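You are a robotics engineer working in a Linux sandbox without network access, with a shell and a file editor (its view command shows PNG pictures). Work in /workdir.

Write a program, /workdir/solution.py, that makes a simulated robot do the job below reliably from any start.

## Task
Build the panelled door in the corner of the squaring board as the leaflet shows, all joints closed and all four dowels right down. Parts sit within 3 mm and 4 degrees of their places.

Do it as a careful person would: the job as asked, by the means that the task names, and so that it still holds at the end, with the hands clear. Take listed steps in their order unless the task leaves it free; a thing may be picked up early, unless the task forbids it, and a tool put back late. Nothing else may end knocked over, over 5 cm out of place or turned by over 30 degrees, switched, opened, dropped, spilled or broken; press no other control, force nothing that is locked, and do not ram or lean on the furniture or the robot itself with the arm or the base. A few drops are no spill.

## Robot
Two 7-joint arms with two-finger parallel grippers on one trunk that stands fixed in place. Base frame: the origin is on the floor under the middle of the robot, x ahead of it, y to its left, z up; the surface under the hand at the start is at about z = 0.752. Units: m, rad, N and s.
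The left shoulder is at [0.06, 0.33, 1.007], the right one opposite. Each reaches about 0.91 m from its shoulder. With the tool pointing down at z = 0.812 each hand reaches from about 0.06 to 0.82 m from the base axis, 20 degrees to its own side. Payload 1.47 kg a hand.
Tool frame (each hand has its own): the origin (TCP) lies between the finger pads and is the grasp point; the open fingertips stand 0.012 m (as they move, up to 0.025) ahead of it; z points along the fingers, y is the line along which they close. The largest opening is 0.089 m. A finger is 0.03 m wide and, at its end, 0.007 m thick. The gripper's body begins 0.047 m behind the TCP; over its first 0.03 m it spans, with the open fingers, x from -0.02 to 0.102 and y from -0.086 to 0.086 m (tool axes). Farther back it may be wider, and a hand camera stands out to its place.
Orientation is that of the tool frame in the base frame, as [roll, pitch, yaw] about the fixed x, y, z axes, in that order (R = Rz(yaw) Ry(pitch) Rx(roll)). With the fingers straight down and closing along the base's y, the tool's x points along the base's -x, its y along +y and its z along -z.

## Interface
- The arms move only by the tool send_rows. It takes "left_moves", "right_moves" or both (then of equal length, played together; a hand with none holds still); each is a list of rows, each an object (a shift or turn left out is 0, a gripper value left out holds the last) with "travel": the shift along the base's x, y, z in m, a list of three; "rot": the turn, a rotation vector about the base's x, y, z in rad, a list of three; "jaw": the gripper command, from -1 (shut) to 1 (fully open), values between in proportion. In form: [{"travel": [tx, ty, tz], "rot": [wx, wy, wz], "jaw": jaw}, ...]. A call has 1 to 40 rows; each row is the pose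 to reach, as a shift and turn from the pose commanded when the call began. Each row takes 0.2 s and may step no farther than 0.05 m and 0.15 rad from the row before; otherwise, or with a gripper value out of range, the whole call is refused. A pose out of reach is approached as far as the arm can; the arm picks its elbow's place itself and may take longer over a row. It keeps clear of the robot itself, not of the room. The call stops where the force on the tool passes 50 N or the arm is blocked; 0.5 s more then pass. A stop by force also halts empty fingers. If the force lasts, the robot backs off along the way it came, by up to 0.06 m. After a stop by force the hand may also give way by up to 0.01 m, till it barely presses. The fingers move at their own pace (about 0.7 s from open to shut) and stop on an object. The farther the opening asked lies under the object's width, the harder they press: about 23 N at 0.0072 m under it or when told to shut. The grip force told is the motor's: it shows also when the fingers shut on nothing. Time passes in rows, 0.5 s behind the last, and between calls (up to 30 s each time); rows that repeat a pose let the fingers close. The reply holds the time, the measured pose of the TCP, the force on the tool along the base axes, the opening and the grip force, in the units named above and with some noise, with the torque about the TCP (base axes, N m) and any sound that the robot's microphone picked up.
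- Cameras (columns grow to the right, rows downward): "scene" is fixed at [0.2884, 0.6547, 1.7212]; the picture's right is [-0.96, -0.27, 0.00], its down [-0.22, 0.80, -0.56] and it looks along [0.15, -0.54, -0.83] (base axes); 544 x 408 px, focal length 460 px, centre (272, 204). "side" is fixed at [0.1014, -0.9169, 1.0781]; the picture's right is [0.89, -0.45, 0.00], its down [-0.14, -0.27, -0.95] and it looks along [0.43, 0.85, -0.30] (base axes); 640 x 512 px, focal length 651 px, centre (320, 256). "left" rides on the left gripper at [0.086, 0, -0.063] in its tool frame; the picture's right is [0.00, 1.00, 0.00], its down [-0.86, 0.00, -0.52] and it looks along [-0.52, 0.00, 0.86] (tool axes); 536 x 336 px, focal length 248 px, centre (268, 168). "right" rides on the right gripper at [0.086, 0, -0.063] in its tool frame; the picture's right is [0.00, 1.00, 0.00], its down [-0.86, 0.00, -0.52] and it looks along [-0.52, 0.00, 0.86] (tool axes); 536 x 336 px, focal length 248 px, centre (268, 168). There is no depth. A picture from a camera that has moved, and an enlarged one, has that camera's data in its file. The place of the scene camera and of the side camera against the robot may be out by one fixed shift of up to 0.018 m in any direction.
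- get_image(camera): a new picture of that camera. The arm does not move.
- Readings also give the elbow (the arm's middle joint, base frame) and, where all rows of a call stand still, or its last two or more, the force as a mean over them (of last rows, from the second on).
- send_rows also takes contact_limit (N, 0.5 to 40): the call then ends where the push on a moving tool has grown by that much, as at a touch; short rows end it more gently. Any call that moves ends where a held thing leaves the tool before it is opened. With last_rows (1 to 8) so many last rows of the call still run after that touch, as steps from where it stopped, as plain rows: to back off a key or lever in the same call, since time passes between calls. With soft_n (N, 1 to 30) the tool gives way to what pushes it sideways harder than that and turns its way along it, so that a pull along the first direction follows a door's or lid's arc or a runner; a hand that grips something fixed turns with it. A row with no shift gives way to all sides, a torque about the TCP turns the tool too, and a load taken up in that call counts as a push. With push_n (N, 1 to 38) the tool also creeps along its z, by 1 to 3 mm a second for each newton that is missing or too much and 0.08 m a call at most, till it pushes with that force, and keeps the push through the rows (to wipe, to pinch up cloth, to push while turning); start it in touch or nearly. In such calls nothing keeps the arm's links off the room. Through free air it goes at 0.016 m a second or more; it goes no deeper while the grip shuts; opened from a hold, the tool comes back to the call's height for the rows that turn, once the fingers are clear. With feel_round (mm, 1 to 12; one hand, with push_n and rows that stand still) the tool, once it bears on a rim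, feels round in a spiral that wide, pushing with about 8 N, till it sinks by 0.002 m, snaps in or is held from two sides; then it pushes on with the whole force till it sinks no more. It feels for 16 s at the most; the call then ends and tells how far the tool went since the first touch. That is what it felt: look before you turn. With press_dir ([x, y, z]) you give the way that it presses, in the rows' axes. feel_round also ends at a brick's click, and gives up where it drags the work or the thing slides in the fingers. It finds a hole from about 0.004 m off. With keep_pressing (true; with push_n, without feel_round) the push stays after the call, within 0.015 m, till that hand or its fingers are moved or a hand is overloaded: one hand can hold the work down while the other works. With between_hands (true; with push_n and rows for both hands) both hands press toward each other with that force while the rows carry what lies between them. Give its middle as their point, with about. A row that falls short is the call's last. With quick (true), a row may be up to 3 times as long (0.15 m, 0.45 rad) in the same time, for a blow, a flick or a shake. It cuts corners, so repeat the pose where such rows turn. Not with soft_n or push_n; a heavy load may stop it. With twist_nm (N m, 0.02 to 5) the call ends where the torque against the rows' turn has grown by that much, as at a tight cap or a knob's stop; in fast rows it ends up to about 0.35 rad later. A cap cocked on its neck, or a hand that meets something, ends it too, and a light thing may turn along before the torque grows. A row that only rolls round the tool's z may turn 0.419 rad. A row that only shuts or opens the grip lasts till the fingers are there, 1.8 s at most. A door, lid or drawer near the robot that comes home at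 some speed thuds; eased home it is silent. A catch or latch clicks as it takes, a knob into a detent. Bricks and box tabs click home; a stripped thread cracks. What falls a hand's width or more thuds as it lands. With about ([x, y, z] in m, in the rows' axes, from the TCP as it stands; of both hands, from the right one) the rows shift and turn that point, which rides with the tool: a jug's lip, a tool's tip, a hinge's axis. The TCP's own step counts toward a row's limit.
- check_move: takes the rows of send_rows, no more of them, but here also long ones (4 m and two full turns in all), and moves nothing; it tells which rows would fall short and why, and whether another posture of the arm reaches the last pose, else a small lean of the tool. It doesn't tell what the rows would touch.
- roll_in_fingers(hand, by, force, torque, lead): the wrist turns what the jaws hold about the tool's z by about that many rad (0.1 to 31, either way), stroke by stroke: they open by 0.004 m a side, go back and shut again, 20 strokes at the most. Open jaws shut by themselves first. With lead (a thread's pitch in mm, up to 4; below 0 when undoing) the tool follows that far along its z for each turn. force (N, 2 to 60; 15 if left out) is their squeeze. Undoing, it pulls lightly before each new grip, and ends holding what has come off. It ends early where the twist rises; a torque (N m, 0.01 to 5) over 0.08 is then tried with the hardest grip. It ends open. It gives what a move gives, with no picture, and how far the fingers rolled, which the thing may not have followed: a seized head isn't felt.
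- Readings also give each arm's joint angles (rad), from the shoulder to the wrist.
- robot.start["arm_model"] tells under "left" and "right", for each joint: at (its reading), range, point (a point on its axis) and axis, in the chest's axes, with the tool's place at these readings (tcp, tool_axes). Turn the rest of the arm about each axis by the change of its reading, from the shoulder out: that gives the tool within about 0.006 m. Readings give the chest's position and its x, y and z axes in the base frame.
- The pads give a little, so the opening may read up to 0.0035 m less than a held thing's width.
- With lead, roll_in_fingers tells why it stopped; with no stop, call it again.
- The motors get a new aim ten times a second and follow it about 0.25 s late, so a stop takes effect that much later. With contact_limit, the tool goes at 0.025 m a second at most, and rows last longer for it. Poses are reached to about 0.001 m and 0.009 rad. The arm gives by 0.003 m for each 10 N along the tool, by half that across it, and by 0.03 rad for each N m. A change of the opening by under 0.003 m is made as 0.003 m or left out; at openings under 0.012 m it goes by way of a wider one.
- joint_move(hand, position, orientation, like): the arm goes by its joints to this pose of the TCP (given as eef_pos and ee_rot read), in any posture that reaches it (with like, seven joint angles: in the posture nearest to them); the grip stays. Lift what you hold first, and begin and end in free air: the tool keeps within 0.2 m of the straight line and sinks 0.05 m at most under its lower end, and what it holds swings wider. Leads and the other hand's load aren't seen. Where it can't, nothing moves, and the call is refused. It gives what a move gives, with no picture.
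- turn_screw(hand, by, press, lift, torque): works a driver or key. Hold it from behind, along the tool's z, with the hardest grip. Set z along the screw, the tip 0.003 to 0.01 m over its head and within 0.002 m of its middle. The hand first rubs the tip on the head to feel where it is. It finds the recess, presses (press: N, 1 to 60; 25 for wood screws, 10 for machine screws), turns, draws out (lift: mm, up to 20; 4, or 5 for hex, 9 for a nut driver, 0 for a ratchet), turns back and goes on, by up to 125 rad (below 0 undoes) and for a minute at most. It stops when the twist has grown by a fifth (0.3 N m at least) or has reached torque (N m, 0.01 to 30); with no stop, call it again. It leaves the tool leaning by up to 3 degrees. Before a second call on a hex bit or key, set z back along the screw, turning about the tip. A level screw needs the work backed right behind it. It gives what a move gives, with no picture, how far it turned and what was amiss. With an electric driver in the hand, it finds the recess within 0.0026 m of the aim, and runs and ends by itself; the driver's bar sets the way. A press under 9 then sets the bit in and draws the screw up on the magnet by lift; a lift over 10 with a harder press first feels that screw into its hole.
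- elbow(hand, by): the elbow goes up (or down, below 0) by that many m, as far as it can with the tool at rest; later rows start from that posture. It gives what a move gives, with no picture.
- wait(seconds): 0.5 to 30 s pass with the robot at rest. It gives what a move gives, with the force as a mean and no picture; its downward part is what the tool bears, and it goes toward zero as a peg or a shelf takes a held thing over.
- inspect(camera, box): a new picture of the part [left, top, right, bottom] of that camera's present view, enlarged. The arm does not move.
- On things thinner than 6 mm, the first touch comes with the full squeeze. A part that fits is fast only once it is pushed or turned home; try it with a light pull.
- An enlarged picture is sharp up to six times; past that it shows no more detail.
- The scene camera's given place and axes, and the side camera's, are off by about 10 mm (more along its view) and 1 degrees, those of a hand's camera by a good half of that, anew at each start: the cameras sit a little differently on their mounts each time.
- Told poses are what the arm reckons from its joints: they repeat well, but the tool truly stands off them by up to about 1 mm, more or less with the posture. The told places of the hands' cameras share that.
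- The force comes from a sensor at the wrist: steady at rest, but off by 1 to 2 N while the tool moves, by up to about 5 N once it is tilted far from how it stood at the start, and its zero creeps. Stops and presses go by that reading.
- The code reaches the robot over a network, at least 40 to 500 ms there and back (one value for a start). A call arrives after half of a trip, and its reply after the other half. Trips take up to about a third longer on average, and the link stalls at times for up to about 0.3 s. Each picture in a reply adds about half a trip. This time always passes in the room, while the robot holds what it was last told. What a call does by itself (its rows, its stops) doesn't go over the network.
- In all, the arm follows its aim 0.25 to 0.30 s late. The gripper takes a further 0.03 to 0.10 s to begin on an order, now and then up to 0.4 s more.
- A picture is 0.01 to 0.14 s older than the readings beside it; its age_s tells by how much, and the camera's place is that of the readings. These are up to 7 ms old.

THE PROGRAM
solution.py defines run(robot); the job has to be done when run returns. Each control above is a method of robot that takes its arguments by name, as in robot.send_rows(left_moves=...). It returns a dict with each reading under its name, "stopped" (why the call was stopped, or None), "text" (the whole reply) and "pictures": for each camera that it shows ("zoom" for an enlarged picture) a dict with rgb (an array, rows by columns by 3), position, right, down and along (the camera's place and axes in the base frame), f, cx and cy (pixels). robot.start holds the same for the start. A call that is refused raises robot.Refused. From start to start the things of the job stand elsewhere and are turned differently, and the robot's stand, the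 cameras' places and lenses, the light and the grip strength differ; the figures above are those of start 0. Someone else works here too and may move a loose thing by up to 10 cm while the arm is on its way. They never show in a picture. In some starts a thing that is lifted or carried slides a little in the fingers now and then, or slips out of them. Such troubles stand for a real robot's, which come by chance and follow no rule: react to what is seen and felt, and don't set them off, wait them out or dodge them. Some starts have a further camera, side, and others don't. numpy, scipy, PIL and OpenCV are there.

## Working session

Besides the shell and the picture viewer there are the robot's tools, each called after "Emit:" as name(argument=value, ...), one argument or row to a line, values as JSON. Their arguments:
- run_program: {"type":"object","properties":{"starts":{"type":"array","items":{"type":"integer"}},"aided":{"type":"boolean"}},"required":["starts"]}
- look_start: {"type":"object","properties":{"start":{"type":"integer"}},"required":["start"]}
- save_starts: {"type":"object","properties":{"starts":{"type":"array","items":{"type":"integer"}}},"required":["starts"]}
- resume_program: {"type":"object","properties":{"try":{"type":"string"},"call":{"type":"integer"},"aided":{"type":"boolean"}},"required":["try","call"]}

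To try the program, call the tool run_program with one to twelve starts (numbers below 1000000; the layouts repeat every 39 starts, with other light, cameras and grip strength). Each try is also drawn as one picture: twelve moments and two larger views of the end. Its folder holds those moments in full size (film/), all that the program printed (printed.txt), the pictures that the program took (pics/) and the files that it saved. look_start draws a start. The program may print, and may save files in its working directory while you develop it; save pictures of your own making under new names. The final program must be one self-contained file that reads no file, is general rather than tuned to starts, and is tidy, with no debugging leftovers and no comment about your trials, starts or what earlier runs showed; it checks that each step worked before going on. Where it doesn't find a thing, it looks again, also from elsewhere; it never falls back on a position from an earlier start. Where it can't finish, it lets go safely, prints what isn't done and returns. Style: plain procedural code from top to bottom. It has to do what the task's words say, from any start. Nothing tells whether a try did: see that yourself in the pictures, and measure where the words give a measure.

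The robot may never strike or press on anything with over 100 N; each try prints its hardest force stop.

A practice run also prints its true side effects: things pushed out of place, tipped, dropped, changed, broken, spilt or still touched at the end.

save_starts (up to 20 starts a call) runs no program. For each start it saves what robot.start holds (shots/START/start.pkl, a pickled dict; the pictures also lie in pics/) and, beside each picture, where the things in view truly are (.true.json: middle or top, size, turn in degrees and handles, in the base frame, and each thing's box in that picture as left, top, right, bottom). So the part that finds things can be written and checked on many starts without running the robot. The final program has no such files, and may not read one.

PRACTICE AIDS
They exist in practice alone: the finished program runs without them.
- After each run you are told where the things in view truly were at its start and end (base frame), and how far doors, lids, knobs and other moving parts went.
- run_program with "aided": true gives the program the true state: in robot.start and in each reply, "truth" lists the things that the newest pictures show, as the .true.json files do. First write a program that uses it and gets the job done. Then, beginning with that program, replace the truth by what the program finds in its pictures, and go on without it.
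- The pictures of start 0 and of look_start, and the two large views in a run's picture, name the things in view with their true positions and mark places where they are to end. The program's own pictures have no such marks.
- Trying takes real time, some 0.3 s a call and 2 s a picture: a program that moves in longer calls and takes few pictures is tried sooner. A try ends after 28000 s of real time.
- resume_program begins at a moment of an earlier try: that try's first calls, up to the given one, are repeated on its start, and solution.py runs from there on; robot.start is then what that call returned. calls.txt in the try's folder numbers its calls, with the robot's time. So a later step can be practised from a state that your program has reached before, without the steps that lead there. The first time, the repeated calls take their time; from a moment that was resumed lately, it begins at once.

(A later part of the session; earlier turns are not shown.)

View /workdir/pics/m0.png

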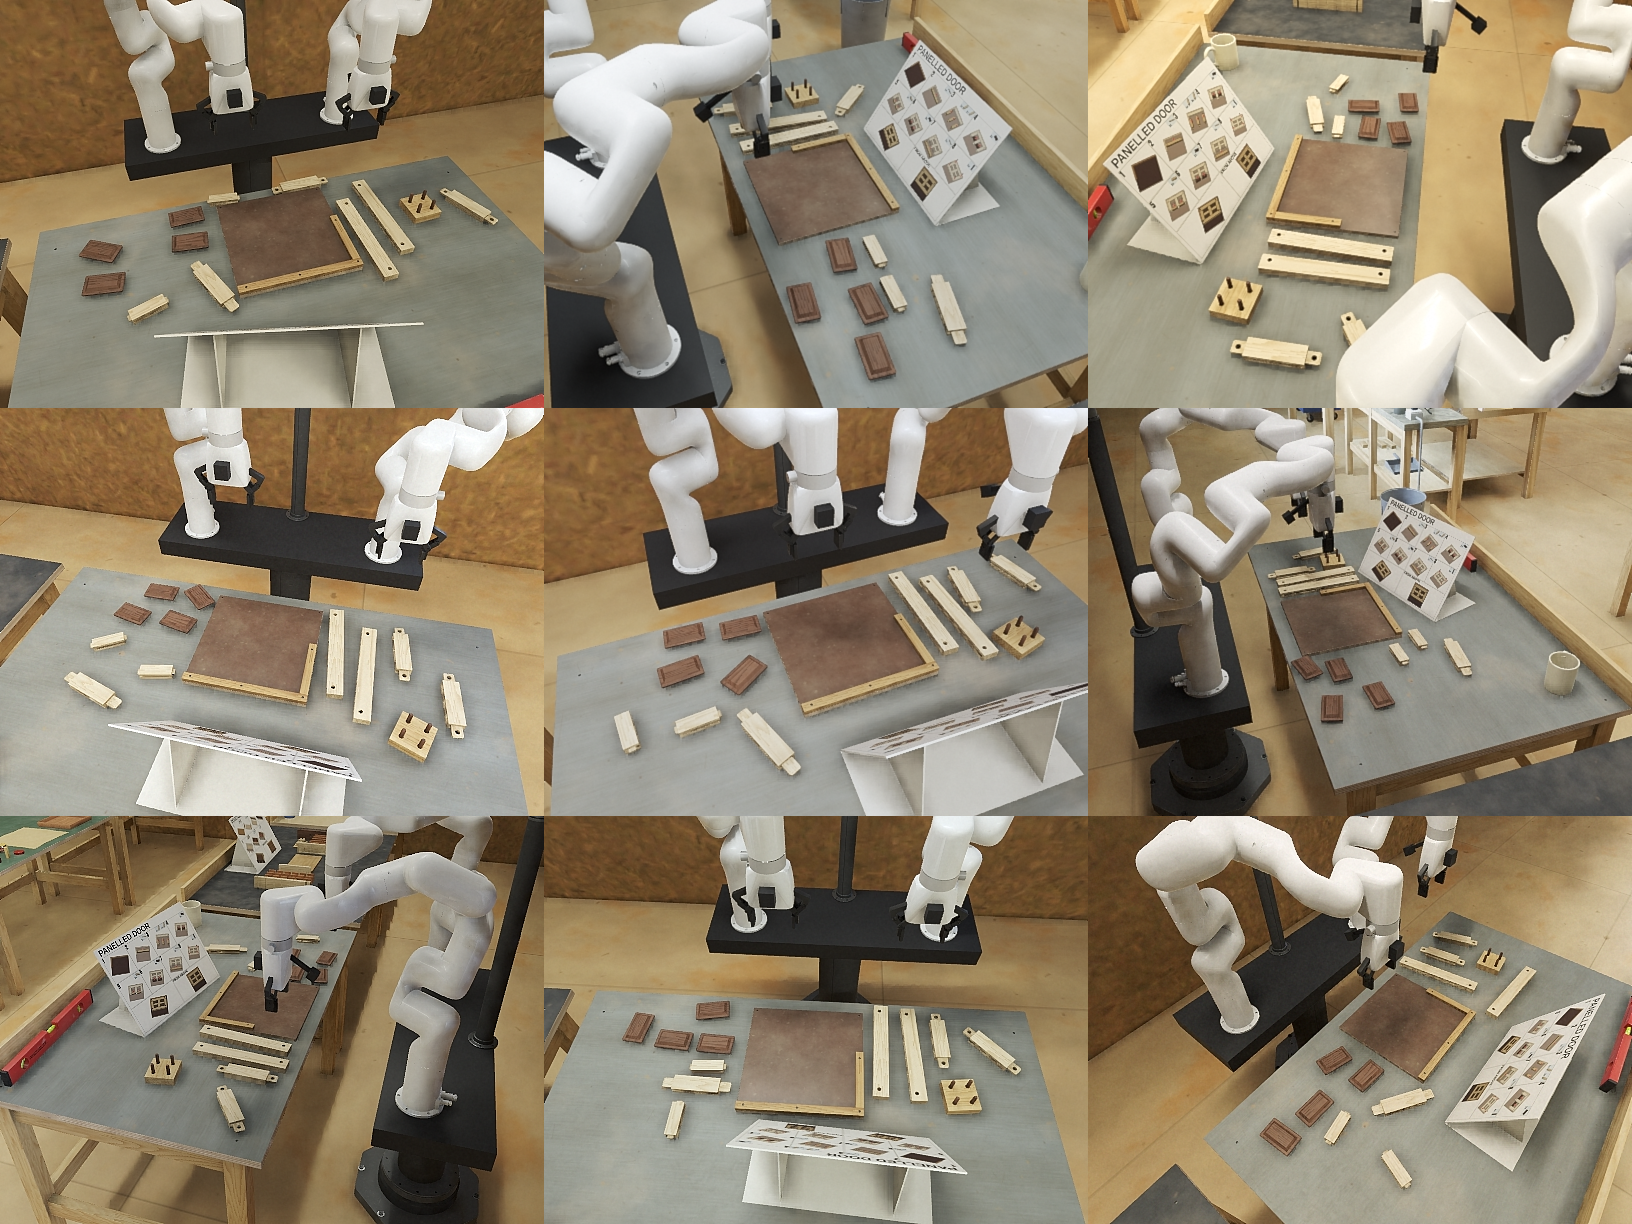

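View /workdir/pics/m1.png

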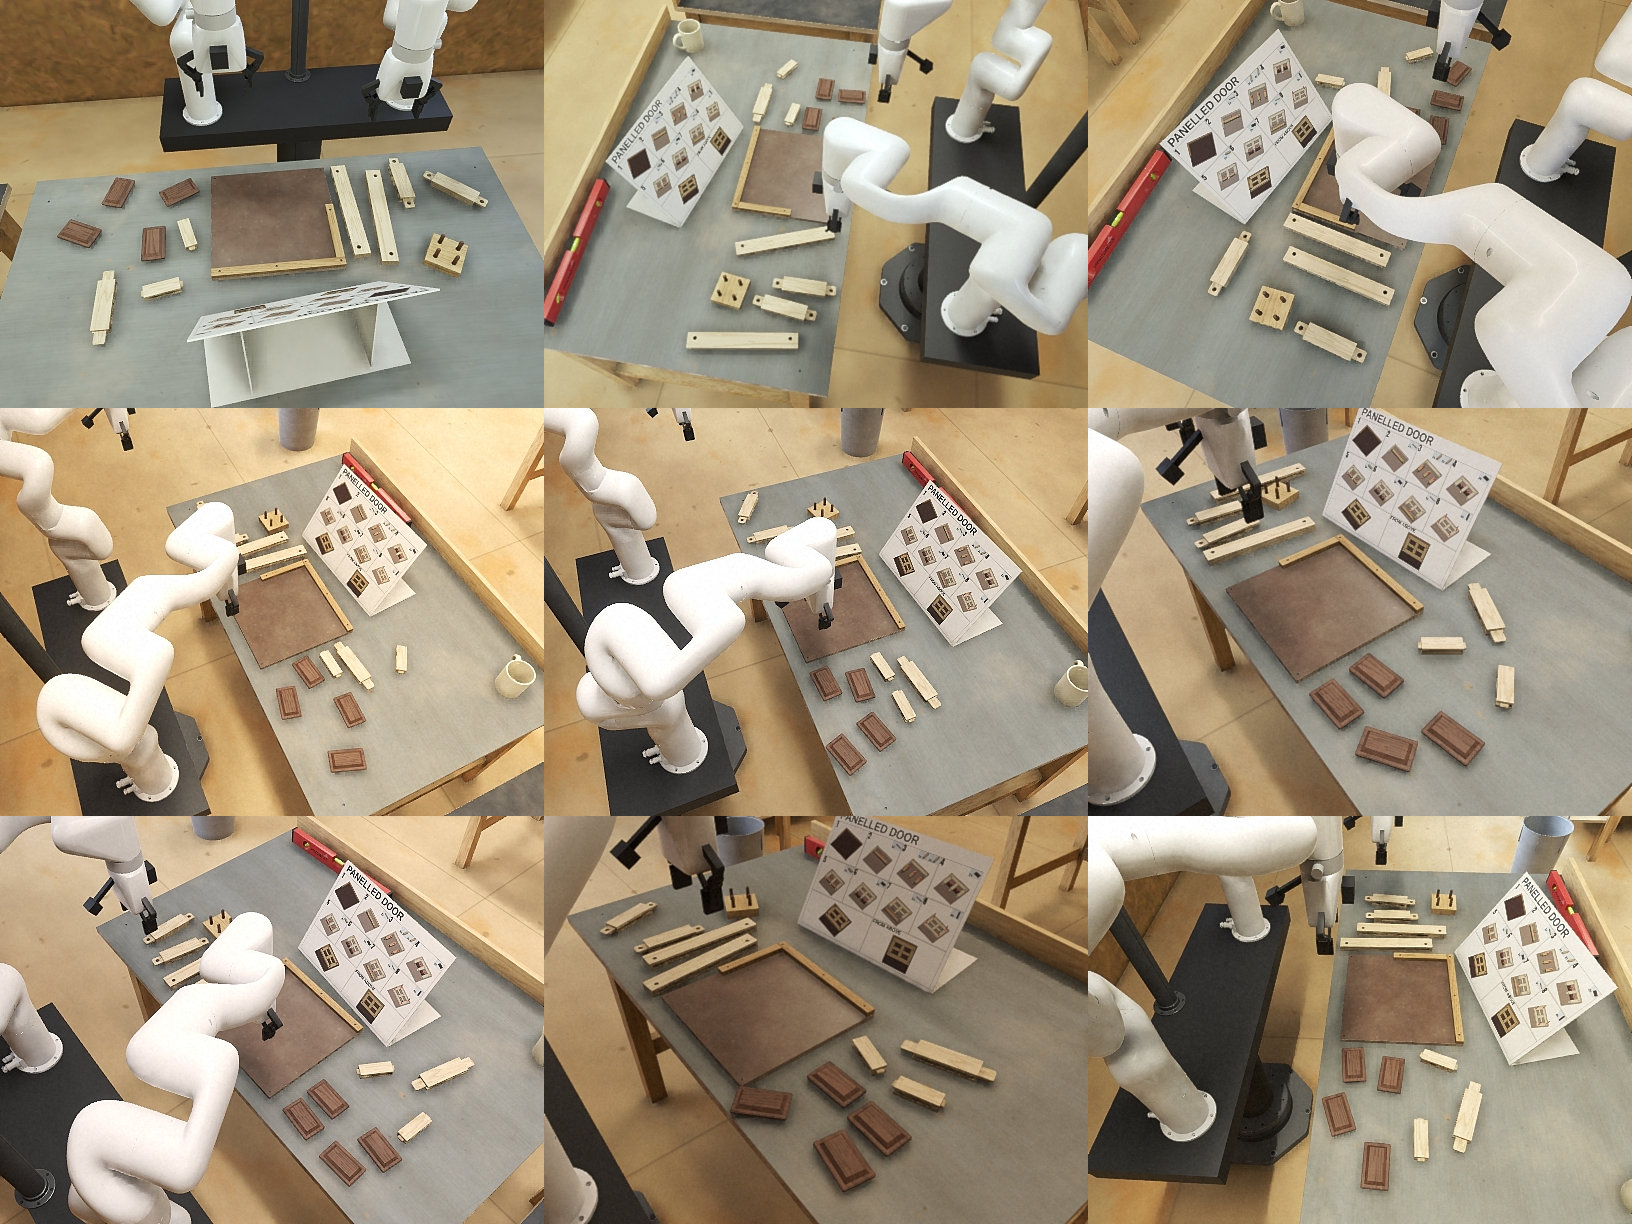

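```bash
cd /workdir; python3 - <<'E'
import json,glob
for i in range(20):
    T={}
    for f in glob.glob(f'shots/{i}/pics/*.true.json'):
        for t in json.load(open(f))['things']:
            T[(t['name'],tuple(t['centre']))]=t
    print(i,len(T))
    for k in sorted(T):
        t=T[k]
        if 'dowel' in k[0] and i>1: continue
        print('    ',t['name'],t['centre'],t['yaw'],t['size'] if i<2 or k[0] not in('door stile','end rail','lock rail','raised panel','short muntin','leaflet') else '')
E
```

```text
0 16
     door stile [0.517, 0.17, 0.75] 1.0 [0.29, 0.04, 0.02]
     door stile [0.695, 0.246, 0.75] 1.0 [0.29, 0.04, 0.02]
     end rail [0.381, 0.359, 0.75] 1.0 [0.04, 0.178, 0.02]
     end rail [0.525, 0.436, 0.75] 53.0 [0.04, 0.178, 0.02]
     leaflet [0.843, -0.165, 0.873] -98.0 [0.42, 0.193, 0.265]
     lock rail [0.62, -0.386, 0.75] -6.0 [0.04, 0.178, 0.02]
     raised panel [0.388, -0.421, 0.75] -88.0 [0.097, 0.058, 0.02]
     raised panel [0.404, -0.283, 0.75] -108.0 [0.097, 0.058, 0.02]
     raised panel [0.478, -0.43, 0.75] -82.0 [0.097, 0.058, 0.02]
     raised panel [0.521, -0.296, 0.75] -111.0 [0.097, 0.058, 0.02]
     short muntin [0.468, -0.541, 0.75] -173.0 [0.097, 0.03, 0.02]
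     short muntin [0.545, -0.42, 0.75] -90.0 [0.097, 0.03, 0.02]
     walnut dowel [0.658, 0.391, 0.771] -89.0 [0.01, 0.01, 0.05]
     walnut dowel [0.659, 0.347, 0.771] -89.0 [0.01, 0.01, 0.05]
     walnut dowel [0.702, 0.392, 0.771] -89.0 [0.01, 0.01, 0.05]
     walnut dowel [0.703, 0.348, 0.771] -89.0 [0.01, 0.01, 0.05]
1 16
     door stile [0.605, 0.244, 0.75] 3.0 [0.29, 0.04, 0.02]
     door stile [0.671, 0.164, 0.75] -178.0 [0.29, 0.04, 0.02]
     end rail [0.422, 0.062, 0.75] -178.0 [0.04, 0.178, 0.02]
     end rail [0.643, 0.506, 0.75] 113.0 [0.04, 0.178, 0.02]
     lock rail [0.719, -0.259, 0.75] 115.0 [0.04, 0.178, 0.02]
     peg holder [0.615, 0.365, 0.752] -87.0 [0.084, 0.084, 0.024]
     raised panel [0.462, -0.295, 0.75] -87.0 [0.097, 0.058, 0.02]
     raised panel [0.529, -0.529, 0.75] 61.0 [0.097, 0.058, 0.02]
     raised panel [0.561, -0.297, 0.75] -96.0 [0.097, 0.058, 0.02]
     raised panel [0.641, -0.519, 0.75] 82.0 [0.097, 0.058, 0.02]
     short muntin [0.421, -0.179, 0.75] -96.0 [0.097, 0.03, 0.02]
     short muntin [0.743, -0.417, 0.75] 107.0 [0.097, 0.03, 0.02]
     walnut dowel [0.591, 0.385, 0.771] -87.0 [0.01, 0.01, 0.05]
     walnut dowel [0.594, 0.342, 0.771] -87.0 [0.01, 0.01, 0.05]
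     walnut dowel [0.635, 0.388, 0.771] -87.0 [0.01, 0.01, 0.05]
     walnut dowel [0.638, 0.344, 0.771] -87.0 [0.01, 0.01, 0.05]
2 16
     door stile [0.54, 0.293, 0.75] -6.0 
     door stile [0.55, 0.22, 0.75] 0.0 
     end rail [0.462, 0.407, 0.75] 81.0 
     end rail [0.79, 0.335, 0.75] 133.0 
     lock rail [0.683, -0.457, 0.75] 168.0 
     peg holder [0.653, 0.405, 0.752] -89.0 [0.084, 0.084, 0.024]
     raised panel [0.394, -0.334, 0.75] 83.0 
     raised panel [0.486, -0.506, 0.75] 84.0 
     raised panel [0.523, -0.238, 0.75] -100.0 
     raised panel [0.525, -0.385, 0.75] -91.0 
     short muntin [0.588, -0.381, 0.75] -92.0 
     short muntin [0.601, -0.257, 0.75] -93.0 
3 15
     door stile [0.598, 0.122, 0.75] -2.0 
     door stile [0.6, 0.192, 0.75] 0.0 
     end rail [0.487, 0.367, 0.75] 33.0 
     end rail [0.657, 0.398, 0.75] 89.0 
     lock rail [0.737, -0.381, 0.75] -162.0 
     raised panel [0.461, -0.488, 0.75] -82.0 
     raised panel [0.478, -0.332, 0.75] 105.0 
     raised panel [0.565, -0.34, 0.75] -90.0 
     raised panel [0.597, -0.445, 0.75] -173.0 
     short muntin [0.656, -0.327, 0.75] -86.0 
     short muntin [0.691, -0.55, 0.75] 73.0 
4 16
     door stile [0.533, 0.218, 0.75] 5.0 
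     door stile [0.587, 0.302, 0.75] 0.0 
     end rail [0.504, 0.393, 0.75] -85.0 
     end rail [0.637, 0.515, 0.75] -87.0 
     lock rail [0.789, -0.366, 0.75] 163.0 
     peg holder [0.745, 0.418, 0.752] -111.0 [0.084, 0.084, 0.024]
     raised panel [0.414, -0.216, 0.75] -132.0 
     raised panel [0.418, -0.337, 0.75] -89.0 
     raised panel [0.524, -0.385, 0.75] -102.0 
     raised panel [0.525, -0.241, 0.75] -102.0 
     short muntin [0.637, -0.402, 0.75] -59.0 
     short muntin [0.703, -0.231, 0.75] -78.0 
5 16
     door stile [0.481, 0.175, 0.75] 0.0 
     door stile [0.526, 0.25, 0.75] 1.0 
     end rail [0.439, 0.491, 0.75] -78.0 
     end rail [0.449, 0.325, 0.75] -101.0 
     lock rail [0.694, -0.293, 0.75] 112.0 
     peg holder [0.649, 0.344, 0.752] -77.0 [0.084, 0.084, 0.024]
     raised panel [0.351, -0.406, 0.75] -92.0 
     raised panel [0.375, -0.272, 0.75] -93.0 
     raised panel [0.458, -0.43, 0.75] -85.0 
     raised panel [0.518, -0.297, 0.75] 123.0 
     short muntin [0.575, -0.555, 0.75] -171.0 
     short muntin [0.603, -0.415, 0.75] -86.0 
6 16
     door stile [0.497, 0.071, 0.75] 0.0 
     door stile [0.503, 0.135, 0.75] 3.0 
     end rail [0.426, 0.198, 0.75] -90.0 
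     end rail [0.546, 0.323, 0.75] -84.0 
     lock rail [0.781, -0.458, 0.75] 173.0 
     peg holder [0.592, 0.225, 0.752] -96.0 [0.084, 0.084, 0.024]
     raised panel [0.344, -0.365, 0.75] 104.0 
     raised panel [0.367, -0.551, 0.75] -107.0 
     raised panel [0.428, -0.404, 0.75] -90.0 
     raised panel [0.5, -0.543, 0.75] -87.0 
     short muntin [0.619, -0.394, 0.75] 92.0 
     short muntin [0.703, -0.342, 0.75] 90.0 
7 16
     door stile [0.579, 0.298, 0.75] -2.0 
     door stile [0.594, 0.216, 0.75] -4.0 
     end rail [0.532, 0.506, 0.75] 37.0 
     end rail [0.535, 0.364, 0.75] -90.0 
     lock rail [0.869, -0.324, 0.75] 104.0 
     peg holder [0.765, 0.423, 0.752] -81.0 [0.084, 0.084, 0.024]
     raised panel [0.464, -0.229, 0.75] -77.0 
     raised panel [0.467, -0.366, 0.75] -96.0 
     raised panel [0.552, -0.221, 0.75] -89.0 
     raised panel [0.605, -0.354, 0.75] -87.0 
     short muntin [0.576, -0.501, 0.75] 9.0 
     short muntin [0.708, -0.249, 0.75] -108.0 
8 16
     door stile [0.565, 0.115, 0.75] -2.0 
     door stile [0.571, 0.202, 0.75] 2.0 
     end rail [0.523, 0.28, 0.75] -88.0 
     end rail [0.549, 0.419, 0.75] -47.0 
     lock rail [0.703, -0.368, 0.75] -1.0 
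     peg holder [0.695, 0.313, 0.752] -84.0 [0.084, 0.084, 0.024]
     raised panel [0.461, -0.375, 0.75] 100.0 
     raised panel [0.534, -0.574, 0.75] 174.0 
     raised panel [0.569, -0.463, 0.75] -94.0 
     raised panel [0.575, -0.344, 0.75] -93.0 
     short muntin [0.648, -0.349, 0.75] -87.0 
     short muntin [0.799, -0.4, 0.75] 0.0 
9 16
     door stile [0.467, 0.256, 0.75] 9.0 
     door stile [0.717, 0.343, 0.75] -94.0 
     end rail [0.417, 0.476, 0.75] 108.0 
     end rail [0.43, 0.353, 0.75] -80.0 
     lock rail [0.656, -0.241, 0.75] -33.0 
     peg holder [0.594, 0.433, 0.752] -83.0 [0.084, 0.084, 0.024]
     raised panel [0.416, -0.258, 0.75] 74.0 
     raised panel [0.461, -0.52, 0.75] 5.0 
     raised panel [0.476, -0.406, 0.75] 88.0 
     raised panel [0.524, -0.239, 0.75] -94.0 
     short muntin [0.562, -0.409, 0.75] -81.0 
     short muntin [0.741, -0.397, 0.75] 162.0 
10 16
     door stile [0.495, 0.058, 0.75] 2.0 
     door stile [0.522, 0.136, 0.75] 175.0 
     end rail [0.42, 0.22, 0.75] -90.0 
     end rail [0.459, 0.358, 0.75] 136.0 
     lock rail [0.71, -0.55, 0.75] 90.0 
     peg holder [0.66, 0.262, 0.752] -122.0 [0.084, 0.084, 0.024]
     raised panel [0.375, -0.558, 0.75] -17.0 
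     raised panel [0.392, -0.392, 0.75] 117.0 
     raised panel [0.503, -0.642, 0.75] -116.0 
     raised panel [0.551, -0.45, 0.75] -178.0 
     short muntin [0.534, -0.366, 0.75] 16.0 
     short muntin [0.681, -0.421, 0.75] 101.0 
11 16
     door stile [0.585, 0.197, 0.75] 21.0 
     door stile [0.64, 0.501, 0.75] 9.0 
     end rail [0.506, 0.328, 0.75] -89.0 
     end rail [0.549, 0.396, 0.75] -97.0 
     lock rail [0.766, -0.323, 0.75] 177.0 
     peg holder [0.705, 0.373, 0.752] -98.0 [0.084, 0.084, 0.024]
     raised panel [0.459, -0.404, 0.75] 5.0 
     raised panel [0.465, -0.267, 0.75] 2.0 
     raised panel [0.558, -0.423, 0.75] -90.0 
     raised panel [0.582, -0.278, 0.75] -90.0 
     short muntin [0.652, -0.285, 0.75] -99.0 
     short muntin [0.711, -0.496, 0.75] 61.0 
12 16
     door stile [0.479, 0.192, 0.75] -2.0 
     door stile [0.52, 0.106, 0.75] -2.0 
     end rail [0.436, 0.344, 0.75] 88.0 
     end rail [0.749, 0.259, 0.75] -1.0 
     lock rail [0.578, -0.423, 0.75] 17.0 
     peg holder [0.595, 0.323, 0.752] -85.0 [0.084, 0.084, 0.024]
     raised panel [0.372, -0.33, 0.75] -80.0 
     raised panel [0.378, -0.448, 0.75] -176.0 
     raised panel [0.38, -0.566, 0.75] -107.0 
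     raised panel [0.467, -0.331, 0.75] -84.0 
     short muntin [0.517, -0.599, 0.75] 42.0 
     short muntin [0.749, -0.387, 0.75] 7.0 
13 15
     door stile [0.608, 0.304, 0.75] 0.0 
     door stile [0.639, 0.226, 0.75] -4.0 
     end rail [0.525, 0.522, 0.75] 180.0 
     end rail [0.535, 0.364, 0.75] -90.0 
     lock rail [0.706, -0.262, 0.75] 6.0 
     raised panel [0.473, -0.289, 0.75] -105.0 
     raised panel [0.543, -0.506, 0.75] 161.0 
     raised panel [0.57, -0.225, 0.75] -83.0 
     raised panel [0.622, -0.383, 0.75] -93.0 
     short muntin [0.644, -0.231, 0.75] -88.0 
     short muntin [0.848, -0.306, 0.75] 55.0 
14 15
     door stile [0.635, 0.164, 0.75] -6.0 
     door stile [0.649, 0.237, 0.75] -179.0 
     end rail [0.486, 0.496, 0.75] -34.0 
     end rail [0.519, 0.326, 0.75] -91.0 
     lock rail [0.716, -0.379, 0.75] -173.0 
     raised panel [0.442, -0.496, 0.75] -73.0 
     raised panel [0.472, -0.289, 0.75] 94.0 
     raised panel [0.541, -0.469, 0.75] -75.0 
     raised panel [0.559, -0.328, 0.75] -96.0 
     short muntin [0.642, -0.431, 0.75] -90.0 
     short muntin [0.642, -0.299, 0.75] -84.0 
15 16
     door stile [0.547, 0.08, 0.75] 175.0 
     door stile [0.672, 0.331, 0.75] -2.0 
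     end rail [0.492, 0.16, 0.75] -87.0 
     end rail [0.512, 0.255, 0.75] -96.0 
     lock rail [0.826, -0.436, 0.75] 154.0 
     peg holder [0.682, 0.234, 0.752] -73.0 [0.084, 0.084, 0.024]
     raised panel [0.43, -0.442, 0.75] 93.0 
     raised panel [0.449, -0.569, 0.75] -55.0 
     raised panel [0.528, -0.433, 0.75] -81.0 
     raised panel [0.555, -0.62, 0.75] -79.0 
     short muntin [0.681, -0.454, 0.75] 144.0 
     short muntin [0.709, -0.598, 0.75] -139.0 
16 15
     door stile [0.59, 0.303, 0.75] -2.0 
     door stile [0.608, 0.235, 0.75] 1.0 
     end rail [0.546, 0.39, 0.75] -98.0 
     end rail [0.571, 0.492, 0.75] 92.0 
     lock rail [0.831, -0.379, 0.75] 76.0 
     raised panel [0.47, -0.39, 0.75] -87.0 
     raised panel [0.474, -0.25, 0.75] -95.0 
     raised panel [0.555, -0.248, 0.75] -91.0 
     raised panel [0.56, -0.42, 0.75] 84.0 
     short muntin [0.663, -0.434, 0.75] -2.0 
     short muntin [0.705, -0.264, 0.75] -32.0 
17 15
     door stile [0.526, 0.068, 0.75] 6.0 
     door stile [0.567, 0.148, 0.75] 0.0 
     end rail [0.475, 0.369, 0.75] -69.0 
     end rail [0.512, 0.212, 0.75] -92.0 
     lock rail [0.734, -0.486, 0.75] -157.0 
     raised panel [0.403, -0.359, 0.75] -48.0 
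     raised panel [0.442, -0.53, 0.75] 80.0 
     raised panel [0.527, -0.52, 0.75] -90.0 
     raised panel [0.532, -0.403, 0.75] -86.0 
     short muntin [0.626, -0.387, 0.75] -105.0 
     short muntin [0.631, -0.51, 0.75] -69.0 
18 16
     door stile [0.511, 0.266, 0.75] 2.0 
     door stile [0.56, 0.336, 0.75] -1.0 
     end rail [0.522, 0.494, 0.75] -95.0 
     end rail [0.529, 0.408, 0.75] -89.0 
     lock rail [0.706, -0.3, 0.75] 161.0 
     peg holder [0.708, 0.479, 0.752] -93.0 [0.084, 0.084, 0.024]
     raised panel [0.409, -0.311, 0.75] -70.0 
     raised panel [0.436, -0.178, 0.75] -84.0 
     raised panel [0.499, -0.424, 0.75] -92.0 
     raised panel [0.531, -0.202, 0.75] -97.0 
     short muntin [0.597, -0.363, 0.75] -91.0 
     short muntin [0.649, -0.158, 0.75] 159.0 
19 16
     door stile [0.436, 0.22, 0.75] -4.0 
     door stile [0.485, 0.301, 0.75] -1.0 
     end rail [0.428, 0.406, 0.75] -95.0 
     end rail [0.452, 0.504, 0.75] 95.0 
     lock rail [0.711, -0.392, 0.75] 98.0 
     peg holder [0.618, 0.398, 0.752] -78.0 [0.084, 0.084, 0.024]
     raised panel [0.304, -0.342, 0.75] 171.0 
     raised panel [0.364, -0.24, 0.75] -86.0 
     raised panel [0.379, -0.481, 0.75] -50.0 
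     raised panel [0.514, -0.445, 0.75] -174.0 
     short muntin [0.488, -0.352, 0.75] 5.0 
     short muntin [0.572, -0.248, 0.75] -69.0 
```

```bash
cd /workdir; cat > solution.py <<'E'
import numpy as np
from PIL import Image
def run(robot):
    s=robot.start
    p=s['pictures']['side']
    # leaflet cells
    for b in ([455,105,535,169],[520,110,620,190],[425,160,515,232],[490,170,600,258],[480,225,550,290],[425,205,495,261]):
        r=robot.inspect(camera="side",box=b)
    print(r['text'])
E
```

```text
(no output)
```

Emit:
run_program(
  starts=[0],
  aided=true,
)

```text
start 0: the program ran to its end; ended at 1 s after 6 calls; force stops 0; side effects: none; picture: runs/003_start0/film.png
truly, at the start (base frame, m): door stile middle [0.517, 0.17, 0.75], turned 1.0 degrees; end rail middle [0.525, 0.436, 0.75], turned 53.0 degrees; short muntin middle [0.468, -0.541, 0.75], turned -173.0 degrees; raised panel middle [0.521, -0.296, 0.75], turned -111.0 degrees; raised panel middle [0.404, -0.283, 0.75], turned -108.0 degrees; door stile middle [0.695, 0.246, 0.75], turned 1.0 degrees; end rail middle [0.381, 0.359, 0.75], turned 1.0 degrees; short muntin middle [0.545, -0.42, 0.75], turned -90.0 degrees; raised panel middle [0.478, -0.43, 0.75], turned -82.0 degrees; raised panel middle [0.388, -0.421, 0.75], turned -88.0 degrees; lock rail middle [0.62, -0.386, 0.75], turned -6.0 degrees; walnut dowel middle [0.658, 0.391, 0.771], turned -89.0 degrees; walnut dowel middle [0.702, 0.392, 0.771], turned -89.0 degrees; walnut dowel middle [0.659, 0.347, 0.771], turned -89.0 degrees; walnut dowel middle [0.703, 0.348, 0.771], turned -89.0 degrees; leaflet middle [0.843, -0.165, 0.873], turned -98.0 degrees
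truly, at the end (base frame, m): door stile middle [0.517, 0.17, 0.75], turned 1.0 degrees; end rail middle [0.525, 0.436, 0.75], turned 53.0 degrees; short muntin middle [0.468, -0.541, 0.75], turned -173.0 degrees; raised panel middle [0.521, -0.296, 0.75], turned -111.0 degrees; raised panel middle [0.404, -0.283, 0.75], turned -108.0 degrees; door stile middle [0.695, 0.246, 0.75], turned 1.0 degrees; end rail middle [0.381, 0.359, 0.75], turned 1.0 degrees; short muntin middle [0.545, -0.42, 0.75], turned -90.0 degrees; raised panel middle [0.478, -0.43, 0.75], turned -82.0 degrees; raised panel middle [0.388, -0.421, 0.75], turned -88.0 degrees; lock rail middle [0.62, -0.386, 0.75], turned -6.0 degrees; walnut dowel middle [0.658, 0.391, 0.771], turned -89.0 degrees; walnut dowel middle [0.702, 0.392, 0.771], turned -89.0 degrees; walnut dowel middle [0.659, 0.347, 0.771], turned -89.0 degrees; walnut dowel middle [0.703, 0.348, 0.771], turned -89.0 degrees; leaflet middle [0.843, -0.165, 0.873], turned -98.0 degrees
9.14 times; it has an f, cx and cy of its own
```

```bash
cd /workdir; python3 - <<'E'
from PIL import Image
W=Image.new('RGB',(640*3,512*2))
for j in range(6):
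    im=Image.open(f'runs/003_start0/pics/00{j+1}_zoom.png');print(im.size)
    W.paste(im,((j%3)*640,(j//3)*512))
W.save('pics/m0.png')
E
```

```text
(640, 512)
(640, 512)
(640, 512)
(640, 512)
(640, 512)
(640, 512)
```

View /workdir/pics/m0.png

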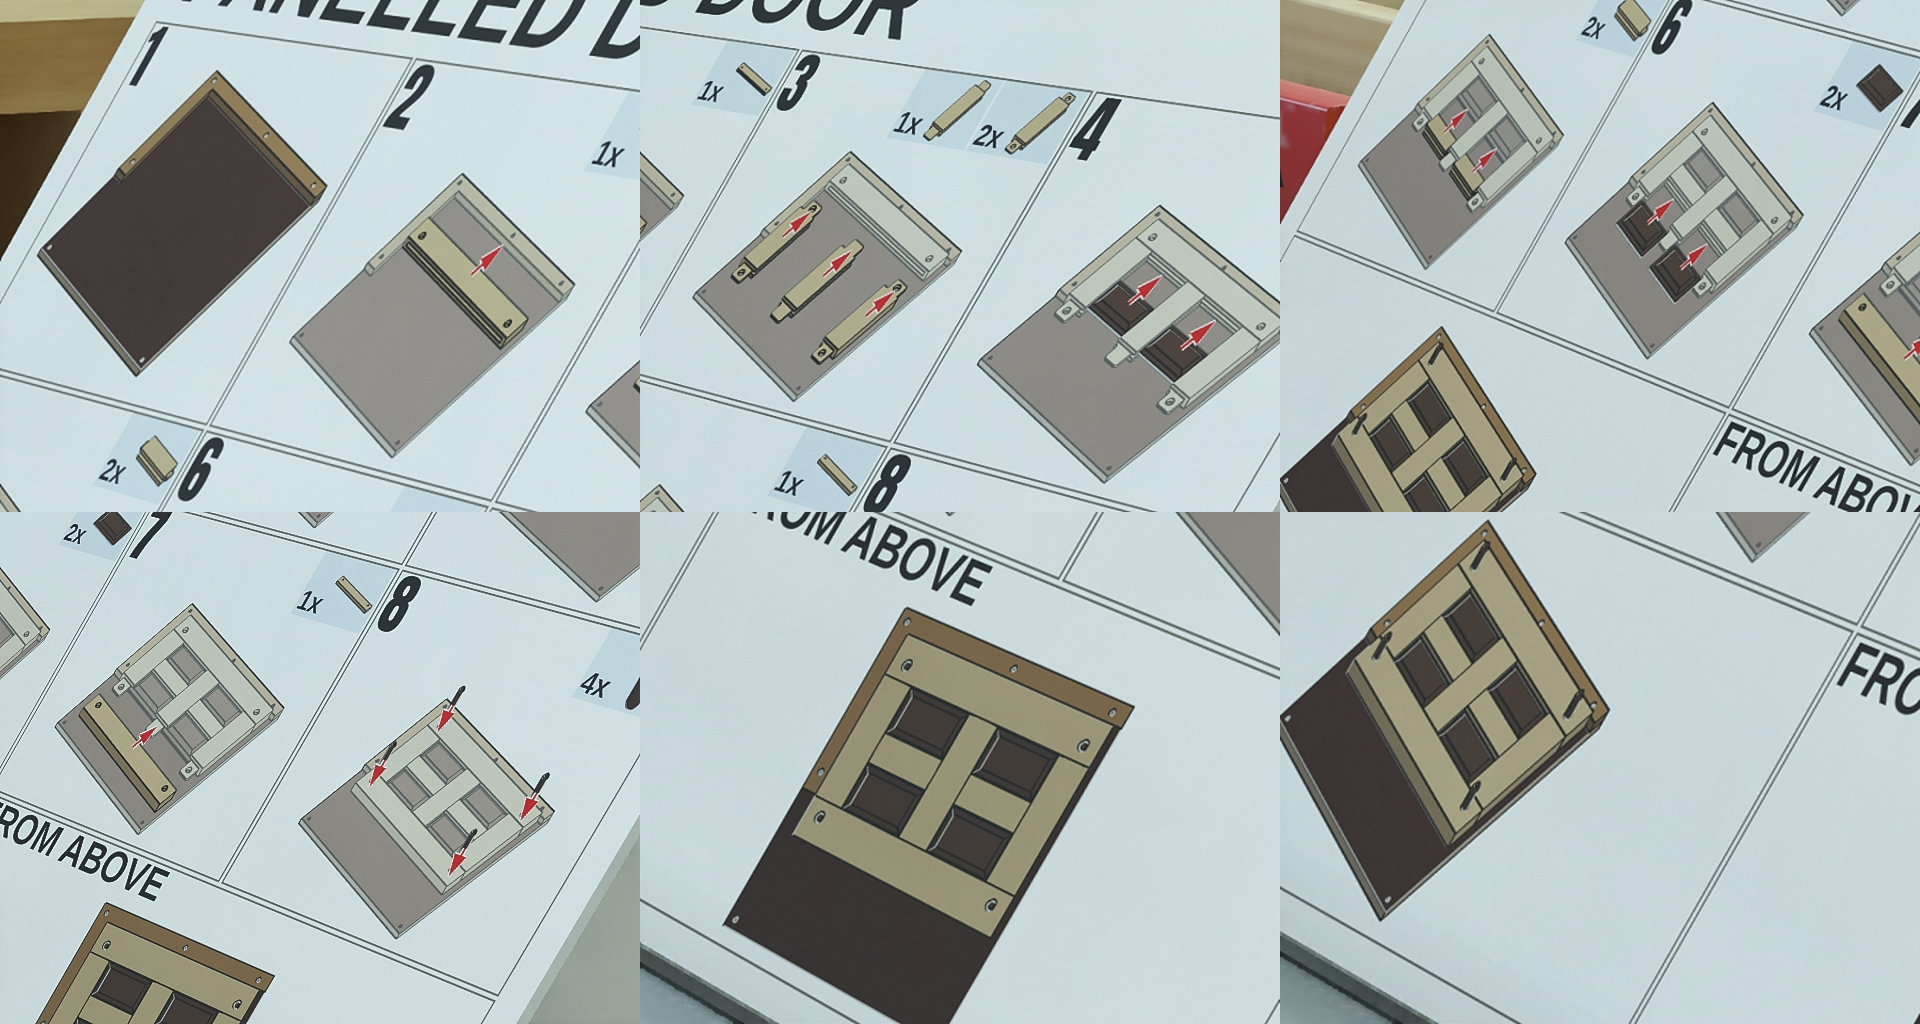

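```bash
cd /workdir; mkdir -p dev; cat > dev/base0.py <<'E'
import numpy as np, time, pickle
from scipy.spatial.transform import Rotation as Rot
def down(yaw=0.0, tilt=0.0):
    return Rot.from_euler('z',yaw)*Rot.from_euler('y',tilt)*Rot.from_euler('xyz',[np.pi,0,np.pi])
S={}
def pose(h):
    return np.array(S['r'][h+'_eef_pos']), Rot.from_euler('xyz',S['r'][h+'_ee_rot'])
def go(h,p,R=None,jaw=None,step=0.04,hold=1,**kw):
    p0,R0=pose(h)
    d=np.array(p)-p0
    w=(R*R0.inv()).as_rotvec() if R is not None else np.zeros(3)
    n=int(max(1,np.ceil(np.linalg.norm(d)/step),np.ceil(np.linalg.norm(w)/0.14)))
    rows=[]
    for i in list(range(1,n+1))+[n]*hold:
        r={'travel':(d*i/n).tolist(),'rot':(w*i/n).tolist()}
        if jaw is not None: r['jaw']=jaw
        rows.append(r)
    t=time.time()
    r=S['robot'].send_rows(**{h+'_moves':rows},**kw)
    S['r']=r
    p1,R1=pose(h)
    print(h,'go',np.round(p,4),'err',np.round((p1-p)*1000,1),'rot err',np.round((R1*R.inv()).as_rotvec(),4) if R is not None else '',r['stopped'],'F',r[h+'_force'],'w',r[h+'_grip_width'],r[h+'_finger_force'],'t',r['time_s'],'real',round(time.time()-t,1))
    return r
E
cat dev/base0.py > solution.py; cat >> solution.py <<'E'
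def run(robot):
    S['robot']=robot;S['r']=robot.start
    r=go('right',[0.60,-0.386,0.90],down(0))
    print(r['text']); print(r.keys(), list(r.get('pictures',{})))
    t=time.time()
    r=robot.get_image(camera='right'); print(r['text'],r.keys(),time.time()-t)
    print({k:v for k,v in r['pictures']['right'].items() if k!='rgb'})
    robot.inspect(camera='right',box=[134,0,402,168])
    go('right',[0.55,-0.386,0.82],down(0))
    robot.get_image(camera='right')
    robot.inspect(camera='right',box=[134,0,402,168])
    robot.inspect(camera='right',box=[134,100,402,268])
    go('right',[0.55,-0.386,0.95],down(0))
    go('right',[0.55,-0.05,0.95],down(0))
    robot.get_image(camera='right')
    robot.inspect(camera='right',box=[134,0,402,168])
    go('right',[0.62,0.03,0.85],down(0))
    robot.get_image(camera='right')
    go('right',[0.5,-0.3,1.0],down(0))
    go('left',[0.5,0.3,1.0],down(0))
    robot.get_image(camera='left')
    go('left',[0.5,0.17,0.82],down(np.pi/2))
    robot.get_image(camera='left')
    robot.inspect(camera='left',box=[0,0,268,168])
    robot.inspect(camera='left',box=[268,0,536,168])
    go('left',[0.66,0.37,0.86],down(0))
    robot.get_image(camera='left')
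    robot.inspect(camera='left',box=[134,50,402,218])
E
```

```text
(no output)
```

Emit:
run_program(
  starts=[0],
  aided=true,
)

```text
start 0: the program ran to its end; ended at 23 s after 23 calls; force stops 0; side effects: none; picture: runs/004_start0/film.png
truly, at the start (base frame, m): door stile middle [0.517, 0.17, 0.75], turned 1.0 degrees; end rail middle [0.525, 0.436, 0.75], turned 53.0 degrees; short muntin middle [0.468, -0.541, 0.75], turned -173.0 degrees; raised panel middle [0.521, -0.296, 0.75], turned -111.0 degrees; raised panel middle [0.404, -0.283, 0.75], turned -108.0 degrees; door stile middle [0.695, 0.246, 0.75], turned 1.0 degrees; end rail middle [0.381, 0.359, 0.75], turned 1.0 degrees; short muntin middle [0.545, -0.42, 0.75], turned -90.0 degrees; raised panel middle [0.478, -0.43, 0.75], turned -82.0 degrees; raised panel middle [0.388, -0.421, 0.75], turned -88.0 degrees; lock rail middle [0.62, -0.386, 0.75], turned -6.0 degrees; walnut dowel middle [0.658, 0.391, 0.771], turned -89.0 degrees; walnut dowel middle [0.702, 0.392, 0.771], turned -89.0 degrees; walnut dowel middle [0.659, 0.347, 0.771], turned -89.0 degrees; walnut dowel middle [0.703, 0.348, 0.771], turned -89.0 degrees; leaflet middle [0.843, -0.165, 0.873], turned -98.0 degrees
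truly, at the end (base frame, m): door stile middle [0.517, 0.17, 0.75], turned 1.0 degrees; end rail middle [0.525, 0.436, 0.75], turned 53.0 degrees; short muntin middle [0.468, -0.541, 0.75], turned -173.0 degrees; raised panel middle [0.521, -0.296, 0.75], turned -111.0 degrees; raised panel middle [0.404, -0.283, 0.75], turned -108.0 degrees; door stile middle [0.695, 0.246, 0.75], turned 1.0 degrees; end rail middle [0.381, 0.359, 0.75], turned 1.0 degrees; short muntin middle [0.545, -0.42, 0.75], turned -90.0 degrees; raised panel middle [0.478, -0.43, 0.75], turned -82.0 degrees; raised panel middle [0.388, -0.421, 0.75], turned -88.0 degrees; lock rail middle [0.62, -0.386, 0.75], turned -6.0 degrees; walnut dowel middle [0.658, 0.391, 0.771], turned -89.0 degrees; walnut dowel middle [0.702, 0.392, 0.771], turned -89.0 degrees; walnut dowel middle [0.659, 0.347, 0.771], turned -89.0 degrees; walnut dowel middle [0.703, 0.348, 0.771], turned -89.0 degrees; peg holder middle [0.681, 0.37, 0.752], turned -89.0 degrees
1, -0.1]
left_moment: [-0.02, 0.01, -0.01]
left_grip_width: 0.0887
left_finger_force: 0.1
left_joint angles: [-0.745, -0.253, -0.054, 2.201, -0.014, 1.196, 2.351]
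left_elbow: [0.0409, 0.3169, 1.304]
right_eef_pos: [0.6008, -0.3862, 0.9001]
right_ee_rot: [-3.142, 0.0, 3.142]
right_force: [-0.4, 0.5, 0.4]
right_moment: [-0.07, -0.06, 0.0]
right_grip_width: 0.0887
right_finger_force: 0.0
right_joint angles: [-0.689, 0.379, 0.661, 1.838, -0.269, 1.016, -3.061]
right_elbow: [0.194, -0.398, 1.2641]
right joints allow a turn about the tool's z of: [6.283, 0.0]
chest position: [0.0001, -0.0, 1.0071]
chest axes: [[1.0, 0.0, 0.0], [0.0, 1.0, 0.0], [0.0, 0.0, 1.0]]
dict_keys(['stopped', 'text', 'time_s', 'left_eef_pos', 'left_ee_rot', 'left_force', 'left_moment', 'left_grip_width', 'left_finger_force', 'left_joint angles', 'left_elbow', 'right_eef_pos', 'right_ee_rot', 'right_force', 'right_moment', 'right_grip_width', 'right_finger_force', 'right_joint angles', 'right_elbow', "right joints allow a turn about the tool's z of", 'chest position', 'chest axes', 'truth', 'pictures']) []
taken dict_keys(['stopped', 'text', 'taken', 'truth', 'pictures']) 1.2055277824401855
{'position': array([ 0.5147, -0.3863,  0.9634]), 'right': array([-0.001 ,  1.    ,  0.0017]), 'down': array([ 8.562e-01, -1.000e-04,  5.165e-01]), 'along': array([ 0.5165,  0.0019, -0.8563]), 'f': 247.9, 'cx': 268.0, 'cy': 168.0, 'age_s': 0.047}
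right go [ 0.55  -0.386  0.82 ] err [-1.1 -0.1  0.3] rot err [0.0004 0.     0.0004] None F [-0.3, 0.2, 0.0] w 0.0887 0.0 t 4.8 real 1.4
right go [ 0.55  -0.386  0.95 ] err [ 0.   0.6 -0.8] rot err [ 0.0004 -0.002   0.0004] None F [-0.6, 0.4, 0.2] w 0.0887 0.0 t 7.1 real 1.7
right go [ 0.55 -0.05  0.95] err [0.3 0.3 1. ] rot err [0.0004 0.     0.0004] None F [-0.5, 0.4, 0.5] w 0.0887 0.1 t 9.7 real 2.3
right go [0.62 0.03 0.85] err [ 0.  -0.6 -0.4] rot err [0.0004 0.     0.0004] None F [-0.5, 0.5, 0.5] w 0.0887 0.0 t 11.8 real 1.6
right go [ 0.5 -0.3  1. ] err [-0.2 -0.5 -0.7] rot err [0.0004 0.     0.0004] None F [-0.1, 0.5, -0.1] w 0.0887 0.1 t 14.8 real 2.6
left go [0.5 0.3 1. ] err [-0.2  0.3  0. ] rot err [-0.0004  0.002   0.0016] None F [-0.4, 0.1, -0.2] w 0.0887 0.0 t 17.5 real 2.3
left go [0.5  0.17 0.82] err [ -0.3  75.  104.3] rot err [-7.000e-04 -1.500e-03 -9.092e-01] None F [-0.2, 0.1, -0.1] w 0.0887 0.1 t 20.4 real 2.5
left go [0.66 0.37 0.86] err [-0.1  0.   0. ] rot err [ 0.0036  0.002  -0.0016] None F [-0.1, 0.1, -0.1] w 0.0887 0.1 t 22.9 real 1.8
```

```bash
cd /workdir; cat runs/004_start0/printed.txt | head -30; ls runs/004_start0/pics; cat > dev/mont.py <<'E'
import sys
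from PIL import Image, ImageDraw
def mont(files,out,cols=3,scale=1.0):
    ims=[Image.open(f).convert('RGB') for f in files]
    w=max(i.size[0] for i in ims);h=max(i.size[1] for i in ims)
    W=Image.new('RGB',(w*min(cols,len(ims)),h*((len(ims)+cols-1)//cols)))
    for j,im in enumerate(ims):
        ImageDraw.Draw(im).text((3,3),files[j].split('/')[-1],fill=(255,0,255))
        W.paste(im,((j%cols)*w,(j//cols)*h))
    if scale!=1: W=W.resize((int(W.size[0]*scale),int(W.size[1]*scale)),Image.LANCZOS)
    W.save(out)
if __name__=='__main__':
    mont(sys.argv[4:],sys.argv[1],int(sys.argv[2]),float(sys.argv[3]))
E
python3 dev/mont.py pics/m0.png 3 1 $(ls runs/004_start0/pics/*.png | grep -v 000_)
```

```text
right go [ 0.6   -0.386  0.9  ] err [ 0.8 -0.2  0.1] rot err [0.0004 0.     0.0004] None F [-0.4, 0.5, 0.4] w 0.0887 0.0 t 3.1 real 3.0
time_s: 3.1
left_eef_pos: [0.3377, 0.6184, 1.0031]
left_ee_rot: [3.142, 0.0, 3.141]
left_force: [0.1, 0.1, -0.1]
left_moment: [-0.02, 0.01, -0.01]
left_grip_width: 0.0887
left_finger_force: 0.1
left_joint angles: [-0.745, -0.253, -0.054, 2.201, -0.014, 1.196, 2.351]
left_elbow: [0.0409, 0.3169, 1.304]
right_eef_pos: [0.6008, -0.3862, 0.9001]
right_ee_rot: [-3.142, 0.0, 3.142]
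right_force: [-0.4, 0.5, 0.4]
right_moment: [-0.07, -0.06, 0.0]
right_grip_width: 0.0887
right_finger_force: 0.0
right_joint angles: [-0.689, 0.379, 0.661, 1.838, -0.269, 1.016, -3.061]
right_elbow: [0.194, -0.398, 1.2641]
right joints allow a turn about the tool's z of: [6.283, 0.0]
chest position: [0.0001, -0.0, 1.0071]
chest axes: [[1.0, 0.0, 0.0], [0.0, 1.0, 0.0], [0.0, 0.0, 1.0]]
dict_keys(['stopped', 'text', 'time_s', 'left_eef_pos', 'left_ee_rot', 'left_force', 'left_moment', 'left_grip_width', 'left_finger_force', 'left_joint angles', 'left_elbow', 'right_eef_pos', 'right_ee_rot', 'right_force', 'right_moment', 'right_grip_width', 'right_finger_force', 'right_joint angles', 'right_elbow', "right joints allow a turn about the tool's z of", 'chest position', 'chest axes', 'truth', 'pictures']) []
taken dict_keys(['stopped', 'text', 'taken', 'truth', 'pictures']) 1.2055277824401855
{'position': array([ 0.5147, -0.3863,  0.9634]), 'right': array([-0.001 ,  1.    ,  0.0017]), 'down': array([ 8.562e-01, -1.000e-04,  5.165e-01]), 'along': array([ 0.5165,  0.0019, -0.8563]), 'f': 247.9, 'cx': 268.0, 'cy': 168.0, 'age_s': 0.047}
right go [ 0.55  -0.386  0.82 ] err [-1.1 -0.1  0.3] rot err [0.0004 0.     0.0004] None F [-0.3, 0.2, 0.0] w 0.0887 0.0 t 4.8 real 1.4
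right go [ 0.55  -0.386  0.95 ] err [ 0.   0.6 -0.8] rot err [ 0.0004 -0.002   0.0004] None F [-0.6, 0.4, 0.2] w 0.0887 0.0 t 7.1 real 1.7
right go [ 0.55 -0.05  0.95] err [0.3 0.3 1. ] rot err [0.0004 0.     0.0004] None F [-0.5, 0.4, 0.5] w 0.0887 0.1 t 9.7 real 2.3
right go [0.62 0.03 0.85] err [ 0.  -0.6 -0.4] rot err [0.0004 0.     0.0004] None F [-0.5, 0.5, 0.5] w 0.0887 0.0 t 11.8 real 1.6
right go [ 0.5 -0.3  1. ] err [-0.2 -0.5 -0.7] rot err [0.0004 0.     0.0004] None F [-0.1, 0.5, -0.1] w 0.0887 0.1 t 14.8 real 2.6
left go [0.5 0.3 1. ] err [-0.2  0.3  0. ] rot err [-0.0004  0.002   0.0016] None F [-0.4, 0.1, -0.2] w 0.0887 0.0 t 17.5 real 2.3
000_left.json
000_left.png
000_right.json
000_right.png
000_scene.json
000_scene.png
000_side.json
000_side.png
002_right.json
002_right.png
003_zoom.json
003_zoom.png
005_right.json
005_right.png
006_zoom.json
006_zoom.png
007_zoom.json
007_zoom.png
011_right.json
011_right.png
012_zoom.json
012_zoom.png
015_right.json
015_right.png
019_left.json
019_left.png
021_left.json
021_left.png
022_zoom.json
022_zoom.png
023_zoom.json
023_zoom.png
026_left.json
026_left.png
027_zoom.json
027_zoom.png
```

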